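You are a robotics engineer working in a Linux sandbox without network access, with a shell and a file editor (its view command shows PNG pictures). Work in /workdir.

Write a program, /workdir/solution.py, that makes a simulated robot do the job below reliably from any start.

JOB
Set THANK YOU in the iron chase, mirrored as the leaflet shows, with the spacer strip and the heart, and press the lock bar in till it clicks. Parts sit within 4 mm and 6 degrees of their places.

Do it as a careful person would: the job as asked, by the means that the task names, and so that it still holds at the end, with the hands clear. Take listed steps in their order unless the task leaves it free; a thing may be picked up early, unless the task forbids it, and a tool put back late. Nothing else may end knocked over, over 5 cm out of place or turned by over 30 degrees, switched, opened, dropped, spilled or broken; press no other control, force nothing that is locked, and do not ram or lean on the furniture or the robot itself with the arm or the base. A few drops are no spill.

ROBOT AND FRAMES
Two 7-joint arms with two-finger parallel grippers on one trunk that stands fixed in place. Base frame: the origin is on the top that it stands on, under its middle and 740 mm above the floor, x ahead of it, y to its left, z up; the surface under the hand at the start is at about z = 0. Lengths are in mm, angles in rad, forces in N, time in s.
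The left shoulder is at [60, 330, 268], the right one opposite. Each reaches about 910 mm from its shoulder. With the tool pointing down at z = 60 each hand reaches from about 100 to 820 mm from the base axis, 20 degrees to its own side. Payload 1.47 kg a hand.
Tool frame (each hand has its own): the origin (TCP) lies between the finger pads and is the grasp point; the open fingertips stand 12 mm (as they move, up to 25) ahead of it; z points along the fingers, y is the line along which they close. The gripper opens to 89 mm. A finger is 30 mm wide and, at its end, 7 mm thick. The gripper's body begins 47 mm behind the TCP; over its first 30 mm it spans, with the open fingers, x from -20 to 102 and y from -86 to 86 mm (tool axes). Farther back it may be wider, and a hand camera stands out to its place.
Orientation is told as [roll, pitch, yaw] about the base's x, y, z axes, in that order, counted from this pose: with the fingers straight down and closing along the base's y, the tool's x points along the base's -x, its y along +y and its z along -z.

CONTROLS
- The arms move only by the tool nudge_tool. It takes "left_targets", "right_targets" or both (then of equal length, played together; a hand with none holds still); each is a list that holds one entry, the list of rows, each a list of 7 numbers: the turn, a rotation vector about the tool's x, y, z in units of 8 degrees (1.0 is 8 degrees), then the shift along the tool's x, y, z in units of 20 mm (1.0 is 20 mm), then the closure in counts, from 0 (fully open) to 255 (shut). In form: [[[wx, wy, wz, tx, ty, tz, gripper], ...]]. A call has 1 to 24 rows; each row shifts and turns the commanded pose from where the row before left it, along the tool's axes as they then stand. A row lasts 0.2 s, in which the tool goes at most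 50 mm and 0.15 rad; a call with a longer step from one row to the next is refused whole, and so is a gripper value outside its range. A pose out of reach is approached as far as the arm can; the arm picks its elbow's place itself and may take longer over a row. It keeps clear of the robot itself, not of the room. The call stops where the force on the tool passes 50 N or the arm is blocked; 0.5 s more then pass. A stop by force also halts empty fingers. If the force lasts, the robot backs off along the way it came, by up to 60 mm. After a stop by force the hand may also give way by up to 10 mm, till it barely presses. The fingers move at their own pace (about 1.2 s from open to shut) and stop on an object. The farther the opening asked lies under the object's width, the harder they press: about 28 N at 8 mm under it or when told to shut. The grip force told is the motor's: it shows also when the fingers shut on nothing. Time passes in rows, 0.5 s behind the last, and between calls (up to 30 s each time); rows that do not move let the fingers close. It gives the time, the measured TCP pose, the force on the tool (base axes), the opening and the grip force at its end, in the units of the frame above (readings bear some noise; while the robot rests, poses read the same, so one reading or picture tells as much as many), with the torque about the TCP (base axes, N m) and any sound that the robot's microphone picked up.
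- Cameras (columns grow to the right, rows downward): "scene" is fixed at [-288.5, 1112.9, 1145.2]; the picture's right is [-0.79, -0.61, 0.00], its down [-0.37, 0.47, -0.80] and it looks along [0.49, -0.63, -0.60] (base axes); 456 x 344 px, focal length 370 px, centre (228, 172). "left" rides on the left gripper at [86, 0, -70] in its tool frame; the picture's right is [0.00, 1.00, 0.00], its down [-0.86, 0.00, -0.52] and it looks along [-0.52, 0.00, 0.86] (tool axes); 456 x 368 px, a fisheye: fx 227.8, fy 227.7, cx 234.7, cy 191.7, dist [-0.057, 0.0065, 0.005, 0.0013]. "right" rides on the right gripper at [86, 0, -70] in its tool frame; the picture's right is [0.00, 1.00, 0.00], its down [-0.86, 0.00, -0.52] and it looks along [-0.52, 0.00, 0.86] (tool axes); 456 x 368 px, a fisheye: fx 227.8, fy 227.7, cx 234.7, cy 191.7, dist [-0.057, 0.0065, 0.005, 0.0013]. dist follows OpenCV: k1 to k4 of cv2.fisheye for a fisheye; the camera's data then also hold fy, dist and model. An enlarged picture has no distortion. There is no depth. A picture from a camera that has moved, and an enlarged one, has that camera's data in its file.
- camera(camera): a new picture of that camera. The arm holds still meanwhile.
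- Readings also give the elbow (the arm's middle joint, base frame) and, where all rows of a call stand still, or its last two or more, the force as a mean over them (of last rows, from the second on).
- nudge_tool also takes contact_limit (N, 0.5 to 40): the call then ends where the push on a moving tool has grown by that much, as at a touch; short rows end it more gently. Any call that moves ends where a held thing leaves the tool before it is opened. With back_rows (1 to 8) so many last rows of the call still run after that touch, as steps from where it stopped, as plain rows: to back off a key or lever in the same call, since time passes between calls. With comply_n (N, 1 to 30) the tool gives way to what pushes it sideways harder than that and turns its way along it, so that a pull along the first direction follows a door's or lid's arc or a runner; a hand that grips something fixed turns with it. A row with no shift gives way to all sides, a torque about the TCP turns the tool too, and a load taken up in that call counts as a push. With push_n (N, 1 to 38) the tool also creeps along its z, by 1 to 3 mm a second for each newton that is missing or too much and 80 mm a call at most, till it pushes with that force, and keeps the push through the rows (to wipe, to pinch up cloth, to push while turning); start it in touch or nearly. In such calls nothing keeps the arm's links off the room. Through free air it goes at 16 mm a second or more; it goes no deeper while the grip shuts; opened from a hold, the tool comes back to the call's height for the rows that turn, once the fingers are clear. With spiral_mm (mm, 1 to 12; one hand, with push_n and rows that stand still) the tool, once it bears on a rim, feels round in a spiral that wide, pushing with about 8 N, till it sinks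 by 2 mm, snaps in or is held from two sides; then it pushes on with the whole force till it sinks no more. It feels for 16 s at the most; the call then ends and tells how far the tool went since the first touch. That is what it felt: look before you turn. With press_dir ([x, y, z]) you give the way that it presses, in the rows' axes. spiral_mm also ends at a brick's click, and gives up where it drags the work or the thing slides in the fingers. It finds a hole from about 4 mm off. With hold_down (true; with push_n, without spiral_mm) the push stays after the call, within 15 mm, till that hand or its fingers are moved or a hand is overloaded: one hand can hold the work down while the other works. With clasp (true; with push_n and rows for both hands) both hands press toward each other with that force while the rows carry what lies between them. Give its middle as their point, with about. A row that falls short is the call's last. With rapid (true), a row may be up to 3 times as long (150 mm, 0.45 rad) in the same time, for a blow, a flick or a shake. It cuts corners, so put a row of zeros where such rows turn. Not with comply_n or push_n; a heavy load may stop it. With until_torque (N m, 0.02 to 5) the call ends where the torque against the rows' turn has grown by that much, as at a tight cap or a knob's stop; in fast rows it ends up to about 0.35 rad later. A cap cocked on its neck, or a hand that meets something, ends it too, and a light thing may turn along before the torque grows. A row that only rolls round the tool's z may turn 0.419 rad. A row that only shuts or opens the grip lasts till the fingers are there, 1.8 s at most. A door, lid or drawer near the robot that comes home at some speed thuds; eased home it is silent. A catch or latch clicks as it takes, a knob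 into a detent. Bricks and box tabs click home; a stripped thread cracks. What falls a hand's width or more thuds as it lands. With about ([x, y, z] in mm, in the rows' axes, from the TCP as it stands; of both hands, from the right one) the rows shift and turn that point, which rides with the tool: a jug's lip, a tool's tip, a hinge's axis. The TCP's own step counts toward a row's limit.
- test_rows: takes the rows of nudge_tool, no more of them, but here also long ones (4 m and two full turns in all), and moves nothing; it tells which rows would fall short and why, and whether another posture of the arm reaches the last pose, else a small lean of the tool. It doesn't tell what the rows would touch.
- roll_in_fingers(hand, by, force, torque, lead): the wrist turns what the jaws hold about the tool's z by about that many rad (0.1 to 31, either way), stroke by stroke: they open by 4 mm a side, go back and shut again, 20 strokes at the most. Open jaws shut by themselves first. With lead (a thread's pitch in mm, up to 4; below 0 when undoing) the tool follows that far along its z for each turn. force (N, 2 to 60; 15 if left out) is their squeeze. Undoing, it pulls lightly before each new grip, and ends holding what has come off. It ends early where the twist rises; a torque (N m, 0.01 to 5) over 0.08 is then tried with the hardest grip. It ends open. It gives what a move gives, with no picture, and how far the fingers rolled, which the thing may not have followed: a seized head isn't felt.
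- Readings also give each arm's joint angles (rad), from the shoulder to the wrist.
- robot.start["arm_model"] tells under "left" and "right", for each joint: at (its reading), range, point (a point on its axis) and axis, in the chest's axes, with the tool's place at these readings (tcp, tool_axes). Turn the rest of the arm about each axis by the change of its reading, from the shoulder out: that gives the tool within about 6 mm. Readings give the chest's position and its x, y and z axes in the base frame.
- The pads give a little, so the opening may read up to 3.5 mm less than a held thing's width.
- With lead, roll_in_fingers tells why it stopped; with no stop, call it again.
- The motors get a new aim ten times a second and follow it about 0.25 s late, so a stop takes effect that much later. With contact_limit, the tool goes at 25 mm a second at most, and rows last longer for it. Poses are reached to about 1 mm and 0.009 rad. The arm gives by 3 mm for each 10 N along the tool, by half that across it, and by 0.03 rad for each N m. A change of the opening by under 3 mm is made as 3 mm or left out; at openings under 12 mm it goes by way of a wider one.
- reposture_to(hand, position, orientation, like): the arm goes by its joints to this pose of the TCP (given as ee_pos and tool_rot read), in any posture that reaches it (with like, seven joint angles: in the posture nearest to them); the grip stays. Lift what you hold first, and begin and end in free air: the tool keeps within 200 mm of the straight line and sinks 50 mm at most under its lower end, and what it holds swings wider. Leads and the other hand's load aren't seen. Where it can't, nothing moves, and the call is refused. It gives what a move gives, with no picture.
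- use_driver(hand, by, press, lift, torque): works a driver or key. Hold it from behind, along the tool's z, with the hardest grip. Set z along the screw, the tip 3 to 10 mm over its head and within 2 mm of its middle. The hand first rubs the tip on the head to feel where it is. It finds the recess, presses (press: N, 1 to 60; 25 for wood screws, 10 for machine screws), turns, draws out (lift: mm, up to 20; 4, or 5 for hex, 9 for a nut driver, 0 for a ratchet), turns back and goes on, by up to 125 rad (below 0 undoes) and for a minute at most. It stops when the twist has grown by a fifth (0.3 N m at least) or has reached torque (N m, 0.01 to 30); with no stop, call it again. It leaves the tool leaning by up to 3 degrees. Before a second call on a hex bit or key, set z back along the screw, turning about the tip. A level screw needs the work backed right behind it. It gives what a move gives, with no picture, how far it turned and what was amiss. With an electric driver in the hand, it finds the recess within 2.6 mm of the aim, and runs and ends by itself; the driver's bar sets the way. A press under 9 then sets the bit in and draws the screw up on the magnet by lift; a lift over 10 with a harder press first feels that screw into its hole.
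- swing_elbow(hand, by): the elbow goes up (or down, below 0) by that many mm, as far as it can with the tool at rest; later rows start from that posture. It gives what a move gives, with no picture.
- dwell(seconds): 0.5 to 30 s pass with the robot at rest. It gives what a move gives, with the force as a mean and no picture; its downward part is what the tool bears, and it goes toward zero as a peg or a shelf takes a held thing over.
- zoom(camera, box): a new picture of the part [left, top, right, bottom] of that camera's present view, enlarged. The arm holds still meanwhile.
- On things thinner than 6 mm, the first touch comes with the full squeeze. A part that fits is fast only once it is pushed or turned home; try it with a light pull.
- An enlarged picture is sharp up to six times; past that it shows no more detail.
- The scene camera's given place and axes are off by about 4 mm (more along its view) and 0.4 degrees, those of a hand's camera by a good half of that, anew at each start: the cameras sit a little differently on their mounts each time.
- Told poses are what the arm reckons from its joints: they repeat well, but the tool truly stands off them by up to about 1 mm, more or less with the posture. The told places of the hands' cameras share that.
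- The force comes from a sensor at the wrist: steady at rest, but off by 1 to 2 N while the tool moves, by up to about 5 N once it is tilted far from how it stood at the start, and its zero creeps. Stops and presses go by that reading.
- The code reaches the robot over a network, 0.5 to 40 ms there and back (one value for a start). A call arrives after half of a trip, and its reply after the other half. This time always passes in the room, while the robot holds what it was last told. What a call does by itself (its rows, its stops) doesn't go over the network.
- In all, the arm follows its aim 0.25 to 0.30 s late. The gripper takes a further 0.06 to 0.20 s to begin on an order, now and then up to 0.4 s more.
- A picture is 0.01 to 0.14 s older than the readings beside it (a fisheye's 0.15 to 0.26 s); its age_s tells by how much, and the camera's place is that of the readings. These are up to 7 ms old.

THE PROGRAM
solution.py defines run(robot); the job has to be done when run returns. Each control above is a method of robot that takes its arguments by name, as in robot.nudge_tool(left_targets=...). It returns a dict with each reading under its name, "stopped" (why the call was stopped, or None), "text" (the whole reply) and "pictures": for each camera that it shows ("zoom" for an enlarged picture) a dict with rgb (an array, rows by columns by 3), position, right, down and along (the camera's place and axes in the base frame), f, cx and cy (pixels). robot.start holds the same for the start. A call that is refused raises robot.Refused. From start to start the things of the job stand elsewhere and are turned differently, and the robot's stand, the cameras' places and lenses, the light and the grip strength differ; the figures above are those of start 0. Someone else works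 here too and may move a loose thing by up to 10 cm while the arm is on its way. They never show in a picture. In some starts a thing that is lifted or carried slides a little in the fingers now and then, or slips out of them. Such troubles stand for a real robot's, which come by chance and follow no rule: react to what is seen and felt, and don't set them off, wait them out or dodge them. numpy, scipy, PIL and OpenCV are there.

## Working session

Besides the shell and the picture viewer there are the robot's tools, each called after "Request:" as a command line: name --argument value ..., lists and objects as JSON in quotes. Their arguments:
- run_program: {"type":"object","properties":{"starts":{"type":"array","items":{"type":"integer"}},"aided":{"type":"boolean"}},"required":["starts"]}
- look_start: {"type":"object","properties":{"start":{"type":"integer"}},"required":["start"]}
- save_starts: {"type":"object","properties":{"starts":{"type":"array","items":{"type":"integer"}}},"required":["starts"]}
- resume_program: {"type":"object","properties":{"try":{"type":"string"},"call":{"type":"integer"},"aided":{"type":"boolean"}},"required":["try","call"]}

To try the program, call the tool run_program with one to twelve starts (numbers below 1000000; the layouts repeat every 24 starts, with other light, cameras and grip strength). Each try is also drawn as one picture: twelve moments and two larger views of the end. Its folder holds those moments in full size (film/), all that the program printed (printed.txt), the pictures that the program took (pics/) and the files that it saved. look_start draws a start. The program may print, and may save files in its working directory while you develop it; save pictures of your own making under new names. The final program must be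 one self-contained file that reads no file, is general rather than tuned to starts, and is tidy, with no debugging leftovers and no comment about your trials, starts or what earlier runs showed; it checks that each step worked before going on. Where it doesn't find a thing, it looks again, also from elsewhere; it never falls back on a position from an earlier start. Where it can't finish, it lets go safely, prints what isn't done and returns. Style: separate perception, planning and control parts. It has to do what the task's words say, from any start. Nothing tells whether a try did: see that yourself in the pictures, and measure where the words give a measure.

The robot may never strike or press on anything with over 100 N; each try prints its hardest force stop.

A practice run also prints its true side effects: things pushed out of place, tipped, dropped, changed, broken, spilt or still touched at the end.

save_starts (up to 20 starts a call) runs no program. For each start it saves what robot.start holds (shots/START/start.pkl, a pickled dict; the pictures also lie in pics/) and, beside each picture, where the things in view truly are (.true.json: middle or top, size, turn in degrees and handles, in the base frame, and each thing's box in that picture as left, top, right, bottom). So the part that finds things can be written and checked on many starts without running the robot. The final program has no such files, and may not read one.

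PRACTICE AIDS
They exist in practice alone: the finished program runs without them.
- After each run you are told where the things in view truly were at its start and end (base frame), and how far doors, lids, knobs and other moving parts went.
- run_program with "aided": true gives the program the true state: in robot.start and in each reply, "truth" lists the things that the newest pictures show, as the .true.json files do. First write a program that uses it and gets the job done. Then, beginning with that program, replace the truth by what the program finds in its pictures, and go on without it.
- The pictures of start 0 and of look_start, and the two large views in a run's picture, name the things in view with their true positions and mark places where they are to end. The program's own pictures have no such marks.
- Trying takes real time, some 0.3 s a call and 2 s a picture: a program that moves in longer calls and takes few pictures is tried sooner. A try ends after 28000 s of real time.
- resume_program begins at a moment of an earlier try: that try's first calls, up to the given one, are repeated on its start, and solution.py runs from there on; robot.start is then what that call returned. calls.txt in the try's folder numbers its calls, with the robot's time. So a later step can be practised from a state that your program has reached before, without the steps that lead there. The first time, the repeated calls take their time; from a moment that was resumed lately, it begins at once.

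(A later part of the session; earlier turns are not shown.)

```bash
cd /workdir && cat src/f_job.py
```

```text
# =============================================================================
# The job
# =============================================================================

MOST_TRIES = 36             # for one part


class Job:
    def __init__(self, robot):
        self.hands = {side: Hand(robot, side) for side in ("left", "right")}
        self.cameras = {side: Camera(robot, hand) for side, hand in self.hands.items()}
        self.world = World([hand.arm.base for hand in self.hands.values()])
        self.planner = Planner(self.world, [arm for hand in self.hands.values()
                                            for arm in hand.arms.values()])
        self.active = self.hands["left"]
        self.drawn = set()          # blocks that have been drawn home and not lifted since
        self.chase_unclear = False
        self.locked = False

    # ------------------------------------------------------------- getting about

    def other(self, hand):
        return self.hands["right" if hand.side == "left" else "left"]

    def check_load(self, hand):
        """Notes where a part fell, if it has left the fingers."""
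        if hand.part and not hand.holds():
            shape, frame = hand.part, hand.part_pose()
            hand.part = hand.grasp = None
            self.world.lose(shape, frame[:3, 3])
            raise Trouble(f"the {shape.name} slipped out")

    def way(self, hand, before, stops, boxes, carried):
        """A route to the first stop that the arm can take after the poses `before`, and from
        which it can go on to the other stops."""
        for route in self.planner.routes(hand.arm, [hand.aim, *before][-1], hand.joints[6],
                                         stops[0], boxes, carried):
            if hand.can_follow(before, route, stops[1:]):
                return route
        self.planner.failures[hand.arm].append(stops[-1])
        raise Trouble("the arm does not get there")

    def travel(self, hand, *stops):
        """Brings the tool to the first of the stops."""
        arrived = hand.follow(self.way(hand, [], stops, hand.boxes(), hand.part))
        if arrived:
            hand.raise_elbow()
        self.check_load(hand)
        if not arrived:
            self.planner.failures[hand.arm].append(stops[-1])
            raise Trouble("the arm was held up")

    def unwind(self, hand):
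        """Goes by the joints to a plain posture: where the arm is, or else nearer to its side."""
        hand.shift(max(250 - hand.pose[2, 3], 0) * Z)
        arm, yaw = hand.arm, tool_yaw(hand.pose)
        for azimuth in np.linspace(arm.polar(hand.pose[:3, 3])[1], arm.outward, 4):
            if hand.pose[2, 3] < 170 or hand.reposture(arm.plain(azimuth, yaw)):
                return

    def go_aside(self, hand, radius, height):
        """Swings the hand out to its own side, if it can without spinning the tool."""
        for loosen in (lambda: None, lambda: hand.shift(40 * (X + Z)), lambda: self.unwind(hand)):
            loosen()
            yaw = tool_yaw(hand.aim) - hand.arm.polar(hand.aim[:3, 3])[1]
            for spin in (0, 1.5, -1.5, np.pi):
                with suppress(Trouble):
                    return self.travel(hand, hand.arm.aside(radius, height, yaw + spin))
        raise Trouble("the arm does not get out of the way")

    def change_tuck(self, hand, tuck):
        if hand.arm.tuck != tuck:
            self.go_aside(hand, 300, 180)
            if not all(map(hand.reposture, hand.arms[tuck].turnover(hand.joints))):
                raise Trouble("the wrist does not turn over")

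    def park(self, hand):
        self.change_tuck(hand, 0)
        if distance(hand.pose, hand.arm.aside(480, 340, 0))[0] > 30:
            self.go_aside(hand, 480, 340)

    def use(self, arm):
        """Makes room for the arm and gives it the posture that is needed; gives its hand."""
        hand = self.active = self.hands[arm.side]
        try:
            self.park(self.other(hand))
        except Trouble:
            self.park(hand)
            self.park(self.other(hand))
        self.change_tuck(hand, arm.tuck)
        if hand.wound and not hand.part:
            self.unwind(hand)
        return hand

    def go_to_look(self, target, eyes):
        """Brings a camera to one of the eyes; gives that camera, or None."""
        for arm, tool in self.planner.viewpoints(target, eyes, self.active.arm)[:10]:
            with suppress(Trouble):
                self.use(arm).set_opening(FULLY_OPEN)
                self.travel(self.active, tool)
                return self.cameras[arm.side]

    # ------------------------------------------------------------- finding things

    def sightings(self, camera, top, thorough):
        world = self.world
        top = top.without(world.leaflet_boxes())
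        return camera.find_parts(top, world.robot_boxes(top.eye), world.supports,
                                 world.things(*STRIPS), thorough)

    def survey(self, thorough):
        """Looks the whole table over from above, each hand on its own side."""
        world, tops, sightings = self.world, [], []
        for side, span in product(self.hands, (165, 495)):
            y = np.sign(self.hands[side].arm.base[1]) * span
            with suppress(Trouble):
                hand, camera = self.use(self.hands[side].arms[0]), self.cameras[side]
                hand.set_opening(FULLY_OPEN)
                lookout = tool_pose((400, y, 470), np.pi, 0.12) @ pose(-CAMERA_IN_TOOL[:3, 3])
                self.travel(hand, lookout)
                camera.calibrate()
                tops.append(camera.top_view((10, y - 270), (620, y + 270)))
                if not world.seated:
                    world.mat = find_mat(tops) or world.mat
                    world.leaflet = world.mat and find_leaflet(tops, world.mat) or world.leaflet
                if world.mat:
                    sightings += self.sightings(camera, tops[-1], thorough)
        world.take_in(sightings)

    def look_around(self, point, wanted):
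        """Looks at the table around a point; a wanted block may lie anyhow there."""
        world = self.world
        camera = self.go_to_look(point * (1, 1, 0), [
            (point[0] + dx, point[1] + dy, 310)
            for dx, dy in ((0, 0), (70, 0), (140, 0), (-70, 0), (70, 90), (70, -90))])
        if camera:
            top = camera.top_view(point[:2] - 170, point[:2] + 170)
            world.take_in(self.sightings(camera, top, True))
            if wanted.relief and not world.knows(wanted):
                known = world.loose_boxes() + world.leaflet_boxes() + world.robot_boxes(top.eye)
                if world.knows(CHASE):
                    known += placed(world.chase, chase_boxes()[1:] + world.contents())
                world.take_in(camera.find_tumbled(top, wanted, known))

    def search(self, shape):
        """Looks for a part where it was lost, then over the whole table, then bit by bit."""
        world = self.world
        if shape in world.lost:
            self.look_around(world.lost[shape], shape)
        if not world.knows(shape):
            self.survey(thorough=True)
        points = np.array(list(product((220.0, 450.0), range(-560, 561, 280), [0])))
        order = np.argsort(np.linalg.norm(points - world.lost.get(shape, MEETINGS.mean(0)), axis=1))
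        for point in points[order] if world.mat else []:
            if not world.knows(shape):
                self.look_around(point, shape)
        if not world.knows(shape):
            raise DeadEnd(f"the {shape.name} is nowhere to be seen")

    def find(self, shape):
        """Makes sure that the world has a pose for the part that is good enough to plan with."""
        world = self.world
        if not world.knows(shape):
            self.search(shape)
        if shape in world.glimpsed:
            world.glimpsed.remove(shape)
            if shape is CHASE:
                self.look_at_chase()
            elif world.misfit(shape) < 2:
                self.check_seats([shape])
            elif shape.face and upper_axis(world.loose[shape])[2] == 0:
                self.find_face(shape)

    def inspect(self, camera, shape, guess):
        """Measures a loose part from where the hand stands."""
        frame = camera.measure(shape, guess, self.world.supports, self.world.things(shape))
        if frame is None or self.world.bare_floor(shape, frame):
            self.world.refute(shape, guess[:3, 3])
            raise Trouble(f"the {shape.name} is not where it was")
        self.world.loose[shape] = frame

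    def look_from(self, target, offsets):
        """Brings a camera to one of the offsets from the target; gives that camera."""
        camera = self.go_to_look(target, [target + offset for offset in offsets])
        if camera is None:
            raise Trouble("no camera gets near enough")
        return camera

    def look_down_at(self, target):
        return self.look_from(target, [(dx, dy, 200) for dx, dy in (
            (0, 0), (50, 0), (-50, 0), (0, 50), (0, -50), (100, 0), (-100, 0))])

    def find_face(self, shape):
        """Looks at one of the two sides that may be the face of a part that lies on a side."""
        frame = self.world.loose[shape]
        face = frame[:3, 2]
        offsets = [175 * Z + 125 * sign * face + shift * np.cross(face, Z)
                   for sign in (1, -1) for shift in (0, 50, -50)]
        self.inspect(self.look_from(frame[:3, 3], offsets), shape, frame)

    def measure_chase(self, hand, from_above):
        world, camera = self.world, self.cameras[hand.side]
        boxes = grown(placed(hand.pose, hand.load_boxes()) + world.loose_boxes(), 1.5)
        return camera.measure_chase(world.chase, world.contents(), boxes, from_above)

    def look_at_chase(self):
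        """Measures the chase from above; gives the camera, which stays there."""
        world = self.world
        camera = self.look_down_at(world.chase[:3, 3])
        frame = self.measure_chase(camera.hand, from_above=True)
        if frame is None:
            world.refute(CHASE, world.chase[:3, 3])
            raise Trouble("the chase is not where it was")
        world.chase = frame
        return camera

    def confirm_chase(self, hand):
        """Measures the chase from just over it.

        Little of it may show there, so if that fails again after a new look from above, the hand
        goes on by feel.
        """
        frame = self.measure_chase(hand, from_above=False)
        failed_before, self.chase_unclear = self.chase_unclear, frame is None
        if frame is not None:
            self.world.chase = frame
        elif not failed_before:
            self.world.glimpsed.add(CHASE)
            raise Trouble("the chase may have moved")

    def check_grasp(self, hand):
        """Measures how the part sits in the fingers."""
        self.check_load(hand)
        grasp = self.cameras[hand.side].measure_held(hand.part, hand.grasp)
        if grasp is None:
            raise Trouble(f"the {hand.part.name} does not sit in the fingers as it should")
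        hand.grasp = grasp

    # ------------------------------------------------------------- handling parts

    def approach(self, shape):
        """Brings a hand over the part and measures it from there; gives the transfer to make,
        or None if there is no way to take the part."""
        world = self.world
        for _ in range(4):
            options = self.planner.transfers(shape, world.loose[shape])
            if not options:
                return None
            plan = options[0]
            hand, tool = self.use(plan.arm), plan.frame @ plan.grasp
            hand.set_opening(max(plan.opening, 50))
            self.travel(hand, standoff(plan.frame, plan.grasp), tool)
            self.planner.failures[plan.arm].append(tool)
            self.inspect(self.cameras[hand.side], shape, plan.frame)
            self.planner.failures[plan.arm].pop()
            frame = world.loose[shape]
            shift, angle = distance(frame, plan.frame)
            still = self.planner.pickups(plan.arm, shape, frame, [(plan.grasp, 0.0)])
            if still and shift < 12 and angle < 0.2:
                plan, tool = replace(still[0], goal=plan.goal), frame @ plan.grasp
                self.way(hand, [tool, pose(45 * Z) @ tool], self.planner.stops(shape, plan),
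                         hand.boxes() + placed(inverse(plan.grasp), shape.boxes), shape)
                return plan
        raise Trouble(f"the {shape.name} does not stay in place")

    def pick(self, hand, shape, plan):
        tool, up = plan.frame @ plan.grasp, plan.frame[:3, :3] @ upper_axis(plan.frame)
        hand.set_opening(plan.opening)
        if not (hand.follow([pose(40 * up) @ tool, pose(24 * up) @ tool], 15)
                and hand.feel([tool], 5.0, 4.0) and hand.grip(shape, plan.grasp)):
            hand.part = hand.grasp = None
            hand.set_opening(plan.opening)
            hand.shift(STANDOFF * up)
            self.world.refute(shape, plan.frame[:3, 3])
            self.planner.failures[plan.arm].append(tool)
            raise Trouble(f"the fingers missed the {shape.name}")
        del self.world.loose[shape]
        self.drawn.discard(shape)
        hand.follow([pose(10 * up) @ hand.aim, pose(10 * up + 35 * Z) @ hand.aim], 12)
        self.check_load(hand)

    def drag(self, shape, slide):
        """Moves a part over the ground with the shut fingertips."""
        hand, tool = self.bring_fingertips(slide.pokes, f"no fingertips reach the {shape.name}")
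        hand.feel([pose(10 * Z) @ tool], 4.0, 5.0)
        if not hand.feel([pose(-6 * Z) @ tool], 3.0, 1.5):
            hand.shift(3 * Z * (not slide.on_top))
            hand.follow([move @ hand.aim for move in slide.moves], 3.0,
                        **({"push_n": 4.0} if slide.on_top else {"contact_limit": 8.0}))
        hand.shift(STANDOFF * Z, 12)
        self.world.lose(shape, (slide.moves[-1] @ self.world.loose[shape])[:3, 3])

    def draw_out(self, shape):
        """Slides a part out of a tight spot; where that cannot be done, it is looked for anew."""
        point = self.world.loose[shape][:3, 3]
        slide = self.planner.way_out(shape, self.active.arm)
        if slide is None:
            self.world.refute(shape, point)
            raise Trouble(f"there is no way to take the {shape.name}")
        self.drag(shape, slide)

    def put_down(self, hand, goal):
        """Sets the held part down on the mat, by feel."""
        shape = hand.part
        self.travel(hand, pose(45 * Z) @ goal @ hand.grasp, goal @ hand.grasp)
        with suppress(Trouble):
            self.check_grasp(hand)
        self.check_load(hand)
        free = hand.feel([pose(8 * Z) @ goal @ hand.grasp], 5.0, 5.0)
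        self.check_load(hand)
        if not free and hand.part_pose()[2, 3] > goal[2, 3] + 11:
            hand.shift(35 * Z)
            self.world.blocked.append(goal)
            raise Trouble(f"something lies where the {shape.name} was to go")
        hand.feel([pose(-1.5 * Z) @ goal @ hand.grasp], 4.0, 1.5)
        self.check_load(hand)
        self.world.loose[shape] = hand.release(14)
        hand.shift(STANDOFF * Z)

    def stage(self, hand):
        """Sets the held part down where it can be taken up again."""
        goal = self.planner.resting_place(hand.arm, hand.part, hand.grasp)
        if goal is None:
            raise Trouble(f"no place for the {hand.part.name}")
        self.put_down(hand, goal)

    def pass_over(self, giver):
        """The other hand takes the strip by the side that is to be up, and sets it down."""
        shape, taker = giver.part, self.other(giver)
        offer, grasp = self.planner.meeting(shape, giver.side, giver.grasp)
        self.travel(giver, offer)
        self.check_grasp(giver)
        frame = giver.part_pose()
        taker.set_opening(grip_width(shape, grasp) + 30)
        self.travel(taker, frame @ grasp @ pose(-150 * Z), frame @ grasp)
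        taker.follow([frame @ grasp @ pose(-STANDOFF * Z)], 25)
        frame = self.cameras[taker.side].measure_offered(
            shape, frame, placed(giver.pose, grown(finger_boxes(giver.opening), 4.0)))
        taken = (frame is not None and taker.follow([frame @ grasp @ pose(-30 * Z)], 15)
                 and taker.feel([frame @ grasp], 5.0, 4.0) and taker.grip(shape, grasp))
        leaver = giver if taken else taker
        leaver.part = leaver.grasp = None
        leaver.set_opening(55)
        leaver.follow([leaver.aim @ pose(-150 * Z)], 25)
        self.use(self.other(leaver).arm)
        if not taken:
            raise Trouble(f"the other hand missed the {shape.name}")
        self.stage(taker)

    def over_slot(self, hand, offset, dip=0.0):
        """The tool's pose with its part at an offset from the slot, its right end dipped."""
        return self.world.chase @ pose(offset) @ slot_of(hand.part) @ turn(dip * Y) @ hand.grasp

    def offset(self, hand):
        """Where the held part is, counted from its slot."""
        return (inverse(self.world.chase @ slot_of(hand.part)) @ hand.part_pose())[:3, 3]

    def sink(self, hand, spot, height, dip=0.0):
        """Lowers the held part by feel; tells whether it got about as far down as asked."""
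        limit = 8.0 if hand.part is LOCK_BAR else 4.0
        if not hand.feel([self.over_slot(hand, (*spot[:2], height), dip)], limit, 2.0):
            self.check_load(hand)
            if self.offset(hand)[2] > max(height + 3, 7):
                return False
            hand.shift(1.0 * Z)
        return True

    def slide(self, hand, axis, back):
        """Slides the held part along an axis of the chase till it touches, then a little back."""
        direction = self.world.chase[:3, axis]
        hand.feel([pose((4.5 - self.offset(hand)[axis]) * direction) @ hand.aim], 4.0, 0.7)
        self.check_load(hand)
        hand.shift(-back * direction)

    def lower(self, hand, height):
        """Brings the held part down beside its neighbours, and up to them.

        A part with little room first rides just over the rim till it touches the far side of
        its gap; the spacer, which has rim at both ends, dips its right end for that.
        """
        shape, spot = hand.part, self.planner.entry(hand.part)
        dip = SPACER_DIP * (shape is SPACER)
        hand.follow([self.over_slot(hand, spot + 29 * Z, dip)], 10)
        if any(shape is line[-1] for line in LINES):
            axis = int(shape is LOCK_BAR)
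            if not self.sink(hand, spot, RIM_HEIGHT + (0 if dip else 2), dip):
                return False
            self.slide(hand, axis, PLAY[axis] / 2)
            spot = self.offset(hand)
        if not self.sink(hand, spot, height):
            return False
        if shape.relief:
            self.slide(hand, 1, 0.5)
            self.slide(hand, 0, 0.3)
        return True

    def seat(self, hand):
        """Puts the held part in its slot, measuring both from just above it."""
        shape, entry = hand.part, self.planner.entry(hand.part)
        self.travel(hand, *(self.over_slot(hand, entry + height * Z) for height in (HOVER, 8)))
        for _ in range(3):
            self.check_grasp(hand)
            self.confirm_chase(hand)
            height, = self.planner.release_heights(shape, [hand.grasp])
            if height == np.inf:
                raise Trouble(f"the {shape.name} has slid too far in the fingers")
            if np.linalg.norm(self.offset(hand) - entry - HOVER * Z) < 8:
                if self.lower(hand, height + 0.3):
                    self.world.loose[shape] = pose(-self.offset(hand)[2] * Z) @ hand.release(4.5)
                    self.world.glimpsed.add(shape)
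                    hand.shift(35 * self.world.chase[:3, 2], 10)
                    return
                hand.shift((HOVER - self.offset(hand)[2]) * self.world.chase[:3, 2], 10)
            hand.follow([self.over_slot(hand, entry + HOVER * Z)], 15)
        self.world.glimpsed |= {CHASE, *self.world.seated}
        self.drawn.clear()
        self.planner.failures[hand.arm].append(self.over_slot(hand, entry + 8 * Z))
        raise Trouble(f"the {shape.name} does not go in")

    def bring_fingertips(self, pokes, complaint):
        """Brings shut fingertips over the first poke that they get to: (hand, tool pose)."""
        for arm, tool in pokes[:10]:
            with suppress(Trouble):
                hand = self.use(arm)
                hand.set_opening(0)
                self.travel(hand, pose(45 * Z) @ tool, tool)
                return hand, tool
        raise Trouble(complaint)

    def touch_down(self, y, height, yaws):
        """Sets shut fingertips on what lies at about that height on the bed's middle line."""
        world = self.world
        spot = world.chase @ pose((0, y, BED_Z + height))
        hand, tool = self.bring_fingertips(self.planner.pokes(spot, yaws, self.active.arm),
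                                           "the fingertips do not reach into the chase")
        tool = inverse(world.chase) @ tool
        self.confirm_chase(hand)
        hand.feel([world.chase @ pose(14 * Z) @ tool], 4.0, 5.0)
        hand.feel([world.chase @ pose(-6 * Z) @ tool], 3.0, 1.5)
        return hand

    def push_spacer(self, gap):
        """Pushes the spacer, and with it the first line, up to the head.

        The fingers' flat narrow sides do it just over the floor, where they cannot tip it.
        """
        world, touching = self.world, slot_of(SPACER)[1, 3] - SPACER.half[1] - FINGER_HALF_WIDTH
        y = max(touching - gap - 5, (touching - gap + FINGER_HALF_WIDTH - BED[1]) / 2)
        hand = self.touch_down(y, 0.0, (np.pi / 2, -np.pi / 2))
        _, ahead, up = world.chase[:3, :3].T
        near = pose((touching - y - 4) * ahead) @ hand.aim
        for lift in (2.0, 3.5, 5.0):
            hand.shift((lift - (hand.aim - near)[:3, 3] @ up) * up)
            if hand.feel([pose(lift * up) @ near], 4.0, 2.0):
                hand.feel([pose(9 * ahead) @ hand.aim], 4.0, 0.7)
                break
        hand.shift(-4 * ahead)
        hand.shift(STANDOFF * up, 12)
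        world.loose[SPACER] = world.chase @ slot_of(SPACER)
        world.glimpsed.add(SPACER)

    def press_bar(self):
        """Presses the lock bar down, and notes if it clicks."""
        world = self.world
        clicks = sum(hand.clicks for hand in self.hands.values())
        y = slot_of(LOCK_BAR)[1, 3] + world.seated[LOCK_BAR][1]
        hand = self.touch_down(y, LOCK_BAR.size[2], (0, np.pi))
        up = world.chase[:3, 2]
        self.locked = (sum(hand.clicks for hand in self.hands.values()) > clicks
                       or hand.press(-up, PRESS_LIMIT))
        hand.shift(STANDOFF * up, 10)
        if not self.locked:
            self.check_seats([LOCK_BAR])
            raise Trouble("the lock bar does not click")

    def to_draw(self, shape):
        return not self.locked and shape not in self.drawn and self.world.askew(shape)

    def draw_home(self, shape):
        """Slides an askew block up to its neighbour and to the head."""
        self.drawn.add(shape)
        self.world.glimpsed.add(shape)
        if slide := self.planner.way_in(shape, self.active.arm):
            self.drag(shape, slide)
            self.check_seats([shape])

    def check_seats(self, shapes):
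        """Looks from above where parts have come to lie; each counts as set if that is its slot."""
        world, camera = self.world, self.look_at_chase()
        for shape in shapes:
            world.seated.pop(shape, None)
            self.inspect(camera, shape,
                         world.chase @ pose(0.4 * self.planner.entry(shape)) @ slot_of(shape))
            if world.misfit(shape) > 1 or self.to_draw(shape):
                world.glimpsed.discard(shape)
                raise Trouble(f"the {shape.name} does not lie right in its slot")
            world.count_as_set(shape)

    # ------------------------------------------------------------- the whole

    def transfer(self, shape):
        """Takes the part and brings it nearer to its slot; tells whether it is in the chase now."""
        plan = self.approach(shape)
        if plan is None:
            guess = self.world.loose[shape]
            self.inspect(self.look_down_at(guess[:3, 3]), shape, guess)
            plan = self.approach(shape)
        if plan is None:
            self.draw_out(shape)
            return False
        hand = self.active
        self.pick(hand, shape, plan)
        if plan.goal is not None:
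            self.put_down(hand, plan.goal)
        elif shape in STRIPS and upper_axis(plan.frame)[2] < 1:
            self.pass_over(hand)
        else:
            self.seat(hand)
            return True
        return False

    def advance(self, shape):
        """Does the next thing that a part needs to come to its slot."""
        world = self.world
        self.find(shape)
        if shape in world.seated:
            return
        if self.locked:
            raise DeadEnd(f"the {shape.name} is out of place in the locked chase")
        if self.to_draw(shape):
            self.draw_home(shape)
        elif (shape is SPACER and world.spacer_gap() is not None) or self.transfer(shape):
            if shape is SPACER and world.spacer_gap() is not None:
                self.push_spacer(world.spacer_gap())
            self.check_seats(STEPS[-2::-1] if shape is STEPS[-2] else [shape])

    def empty_hands(self):
        """Sets down whatever the hands hold: at a good place, or else where they are."""
        for hand in self.hands.values():
            for _ in range(8):
                with suppress(Trouble):
                    if hand.part:
                        self.stage(hand)
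            if hand.part:
                hand.feel([pose(-hand.pose[2, 3] * Z) @ hand.aim], 4.0, 4.0)
                if hand.part.corners(hand.part_pose())[:, 2].min() > 40:
                    raise DeadEnd(f"there is no safe place to let go of the {hand.part.name}")
                self.world.lose(hand.part, hand.release(14)[:3, 3])
                hand.shift(STANDOFF * Z)

    def withdraw(self):
        """Leaves both hands empty and clear of the work."""
        with suppress(DeadEnd):
            self.empty_hands()
            for hand in (self.active, self.other(self.active)):
                with suppress(Trouble):
                    self.park(hand)

    def to_do(self):
        return [shape for shape in STEPS if shape not in self.world.seated]

    def run(self):
        self.survey(thorough=False)
        if not all(map(self.world.knows, (*BLOCKS.values(), *STRIPS, CHASE))):
            self.survey(thorough=True)
        tries = Counter()
        while self.to_do() or not self.locked:
            shape = (self.to_do() or STEPS[-1:])[0]
            tries[shape] += 1
            if tries[shape] > MOST_TRIES:
                raise DeadEnd(f"the {shape.name} does not come to its place")
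            try:
                self.find(CHASE)
                if doubtful := [one for one in self.world.seated if one in self.world.glimpsed]:
                    self.check_seats(doubtful)
                elif self.to_do():
                    self.advance(shape)
                else:
                    self.press_bar()
                    self.check_seats(STEPS)
            except Trouble as trouble:
                print(f"Again: {trouble}.")
                self.empty_hands()


def run(robot):
    job = Job(robot)
    try:
        job.run()
        print("THANK YOU is set and locked.")
    except (DeadEnd, robot.Refused) as reason:
        left = [shape.name for shape in job.to_do()] + ["the click"] * (not job.locked)
        print(f"Not done: {', '.join(left)}; {reason}.")
    finally:
        job.withdraw()
```

```bash
cd /workdir && awk -F'[# ]' '$2>=49 && $2<=80' runs/048_start174/log.txt | cut -c1-170 | head -24; echo; grep -c 'Again' runs/048_*/printed.txt; echo; awk -F'[# ]' '$2>=100 && $2<=120' runs/048_start170/log.txt | cut -c1-200 | head -20
```

```text
#49 80s   TEST right hand would fall short: row 17, 18, 19 (row 17: joint 1 at its end (1 is at the shoulder); short by 8.0 mm and 0.175 rad; another posture of the arm r
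#49 80s Again: the arm does not get there.
#49 80s STATE T right [ 3.1 -1.3 -1.6  1.8 -0.8  1.6 -1.9]
#49 80s  plan T left 0 10.3 (350.0,-125.0,18.0 y135.0 T0.0)
#57 102s measure T True 0.91 (152.9,128.2,18.7 y-138.9 T0.2) true(153,127,18.4 y-139 T0) vs guess [-1.66 -0.45 0.74 r[-0.2  0.  -0.1]]
#57 102s  plan T left 0 10.4 (350.0,-125.0,18.0 y135.0 T0.0)
#60 104s measure T True 0.92 (152.9,128.2,18.7 y-138.9 T0.2) true(153,127,18.4 y-139 T0) vs guess [0.03 0.08 0.03 r[-0.  -0.   0.1]]
#61 104s PICK T left open 41.0 tuck 0 grasp [ 0.   8.4 23. ] [ 0.    0.94 -0.34] goal (350.0,-125.0,18.0 y135.0 T0.0)
#69 116s held T 0.88 [-1.24 -1.27 0.25 r[0.9 0.  0.1]] w26.6
#71 120s release T [-169.04 -444.27 -17.51 r[  2.3  -4.5 -31.9]] F [-0.1  0.7  0. ]
#73 123s STATE T left [ 0.8  0.5  0.4  1.8 -0.6  1.1 -0.9]
#73 123s  plan T right 0 4.7 False
#80 138s measure T True 0.97 (348.1,-124.8,19.1 y134.6 T0.3) true(348,-126,18.4 y135 T0) vs guess [1.77 1.37 -0.51 r[-0.3 -0.1 -0.6]]

runs/048_start146/printed.txt:0
runs/048_start170/printed.txt:0
runs/048_start171/printed.txt:0
runs/048_start172/printed.txt:0
runs/048_start173/printed.txt:0
runs/048_start174/printed.txt:0
runs/048_start175/printed.txt:0
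runs/048_start176/printed.txt:0

#102 169s chase above 0.87 (206.4,139.6,16.0 y-94.8 T6.2) true(207,140,17.0 y-95 T6) [-0.04 -1.00 -0.47 r[ 0.1 -0.3 -0.1]]
#103 169s measure H True 0.89 (236.3,107.1,24.1 y-94.5 T6.2) true(236,107,24.4 y-95 T6) vs guess [2.68 0.30 0.07 r[0.  0.1 0.2]]
#103 169s SEATED H misfit 0.09 [-0.30 -0.90 0.07 r[0.  0.1 0.2]]
#103 169s STATE A right [ 0.4 -0.1  1.   2.5 -0.   0.5  0.6]
#103 169s  plan A right 0 11.7 False
#105 173s   TEST right hand would fall short: row 9, 10, 11, 12, 13, 14, 15, 16 (row 9: the arm would meet the other arm; short by 18.0 mm and 0.122 rad; another posture of the arm reaches the last po
#105 173s Again: the arm does not get there.
#105 173s STATE A right [ 0.4 -0.1  1.   2.5 -0.   0.5  0.6]
#105 173s  plan A left -1 15.5 False
#111 189s reposture left True 0 [222. 793. 384.] [-1.3 -0.5  0.   2.6 -0.2  0.   2.2] [-1.3 -0.5 -0.   2.6 -0.3  0.   2.2] d0.02 [167.]
#112 191s reposture left True 0 [264. 759. 350.] [-1.3 -0.5  0.   2.6 -1.1  0.   1.3] [-1.3 -0.5 -0.   2.6 -1.1  0.   1.3] d0.05 [145.]
#113 192s reposture left True -1 [257. 728. 294.] [-1.3 -0.5  0.   2.6 -2.   0.   0.5] [-1.3 -0.5 -0.   2.6 -2.   0.   0.5] d0.01 [144.]
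#114 194s reposture left True -1 [205. 722. 258.] [-1.3 -0.5  0.   2.6 -2.8  0.  -0.4] [-1.2 -0.5 -0.   2.6 -2.8  0.  -0.4] d0.06 [111.]
#115 197s reposture left True -1 [149. 616. 180.] [-2.9 -0.3  1.5  2.2 -2.8 -1.  -0.4] [-2.9 -0.3  1.4  2.2 -2.8 -1.  -0.4] d0.02 [68.]
#117 198s   TEST left hand would fall short: row 7, 10, 11, 12, 13, 14 (row 7: the arm would meet the robot's body; short by 5.0 mm and 0.017 rad; another posture of the arm reaches the last pose)
#117 198s Again: the arm does not get there.
#117 198s STATE A left [-2.9 -0.3  1.5  2.2 -2.8 -1.  -0.4]
#117 198s  plan A left 0 16.0 (375.0,0.0,18.0 y0.0 T0.0)
#120 204s reposture left True -1 [206. 721. 257.] [-1.3 -0.5  0.   2.6 -2.8  0.  -0.4] [-1.2 -0.5 -0.   2.6 -2.8  0.  -0.4] d0.04 [111.]
```

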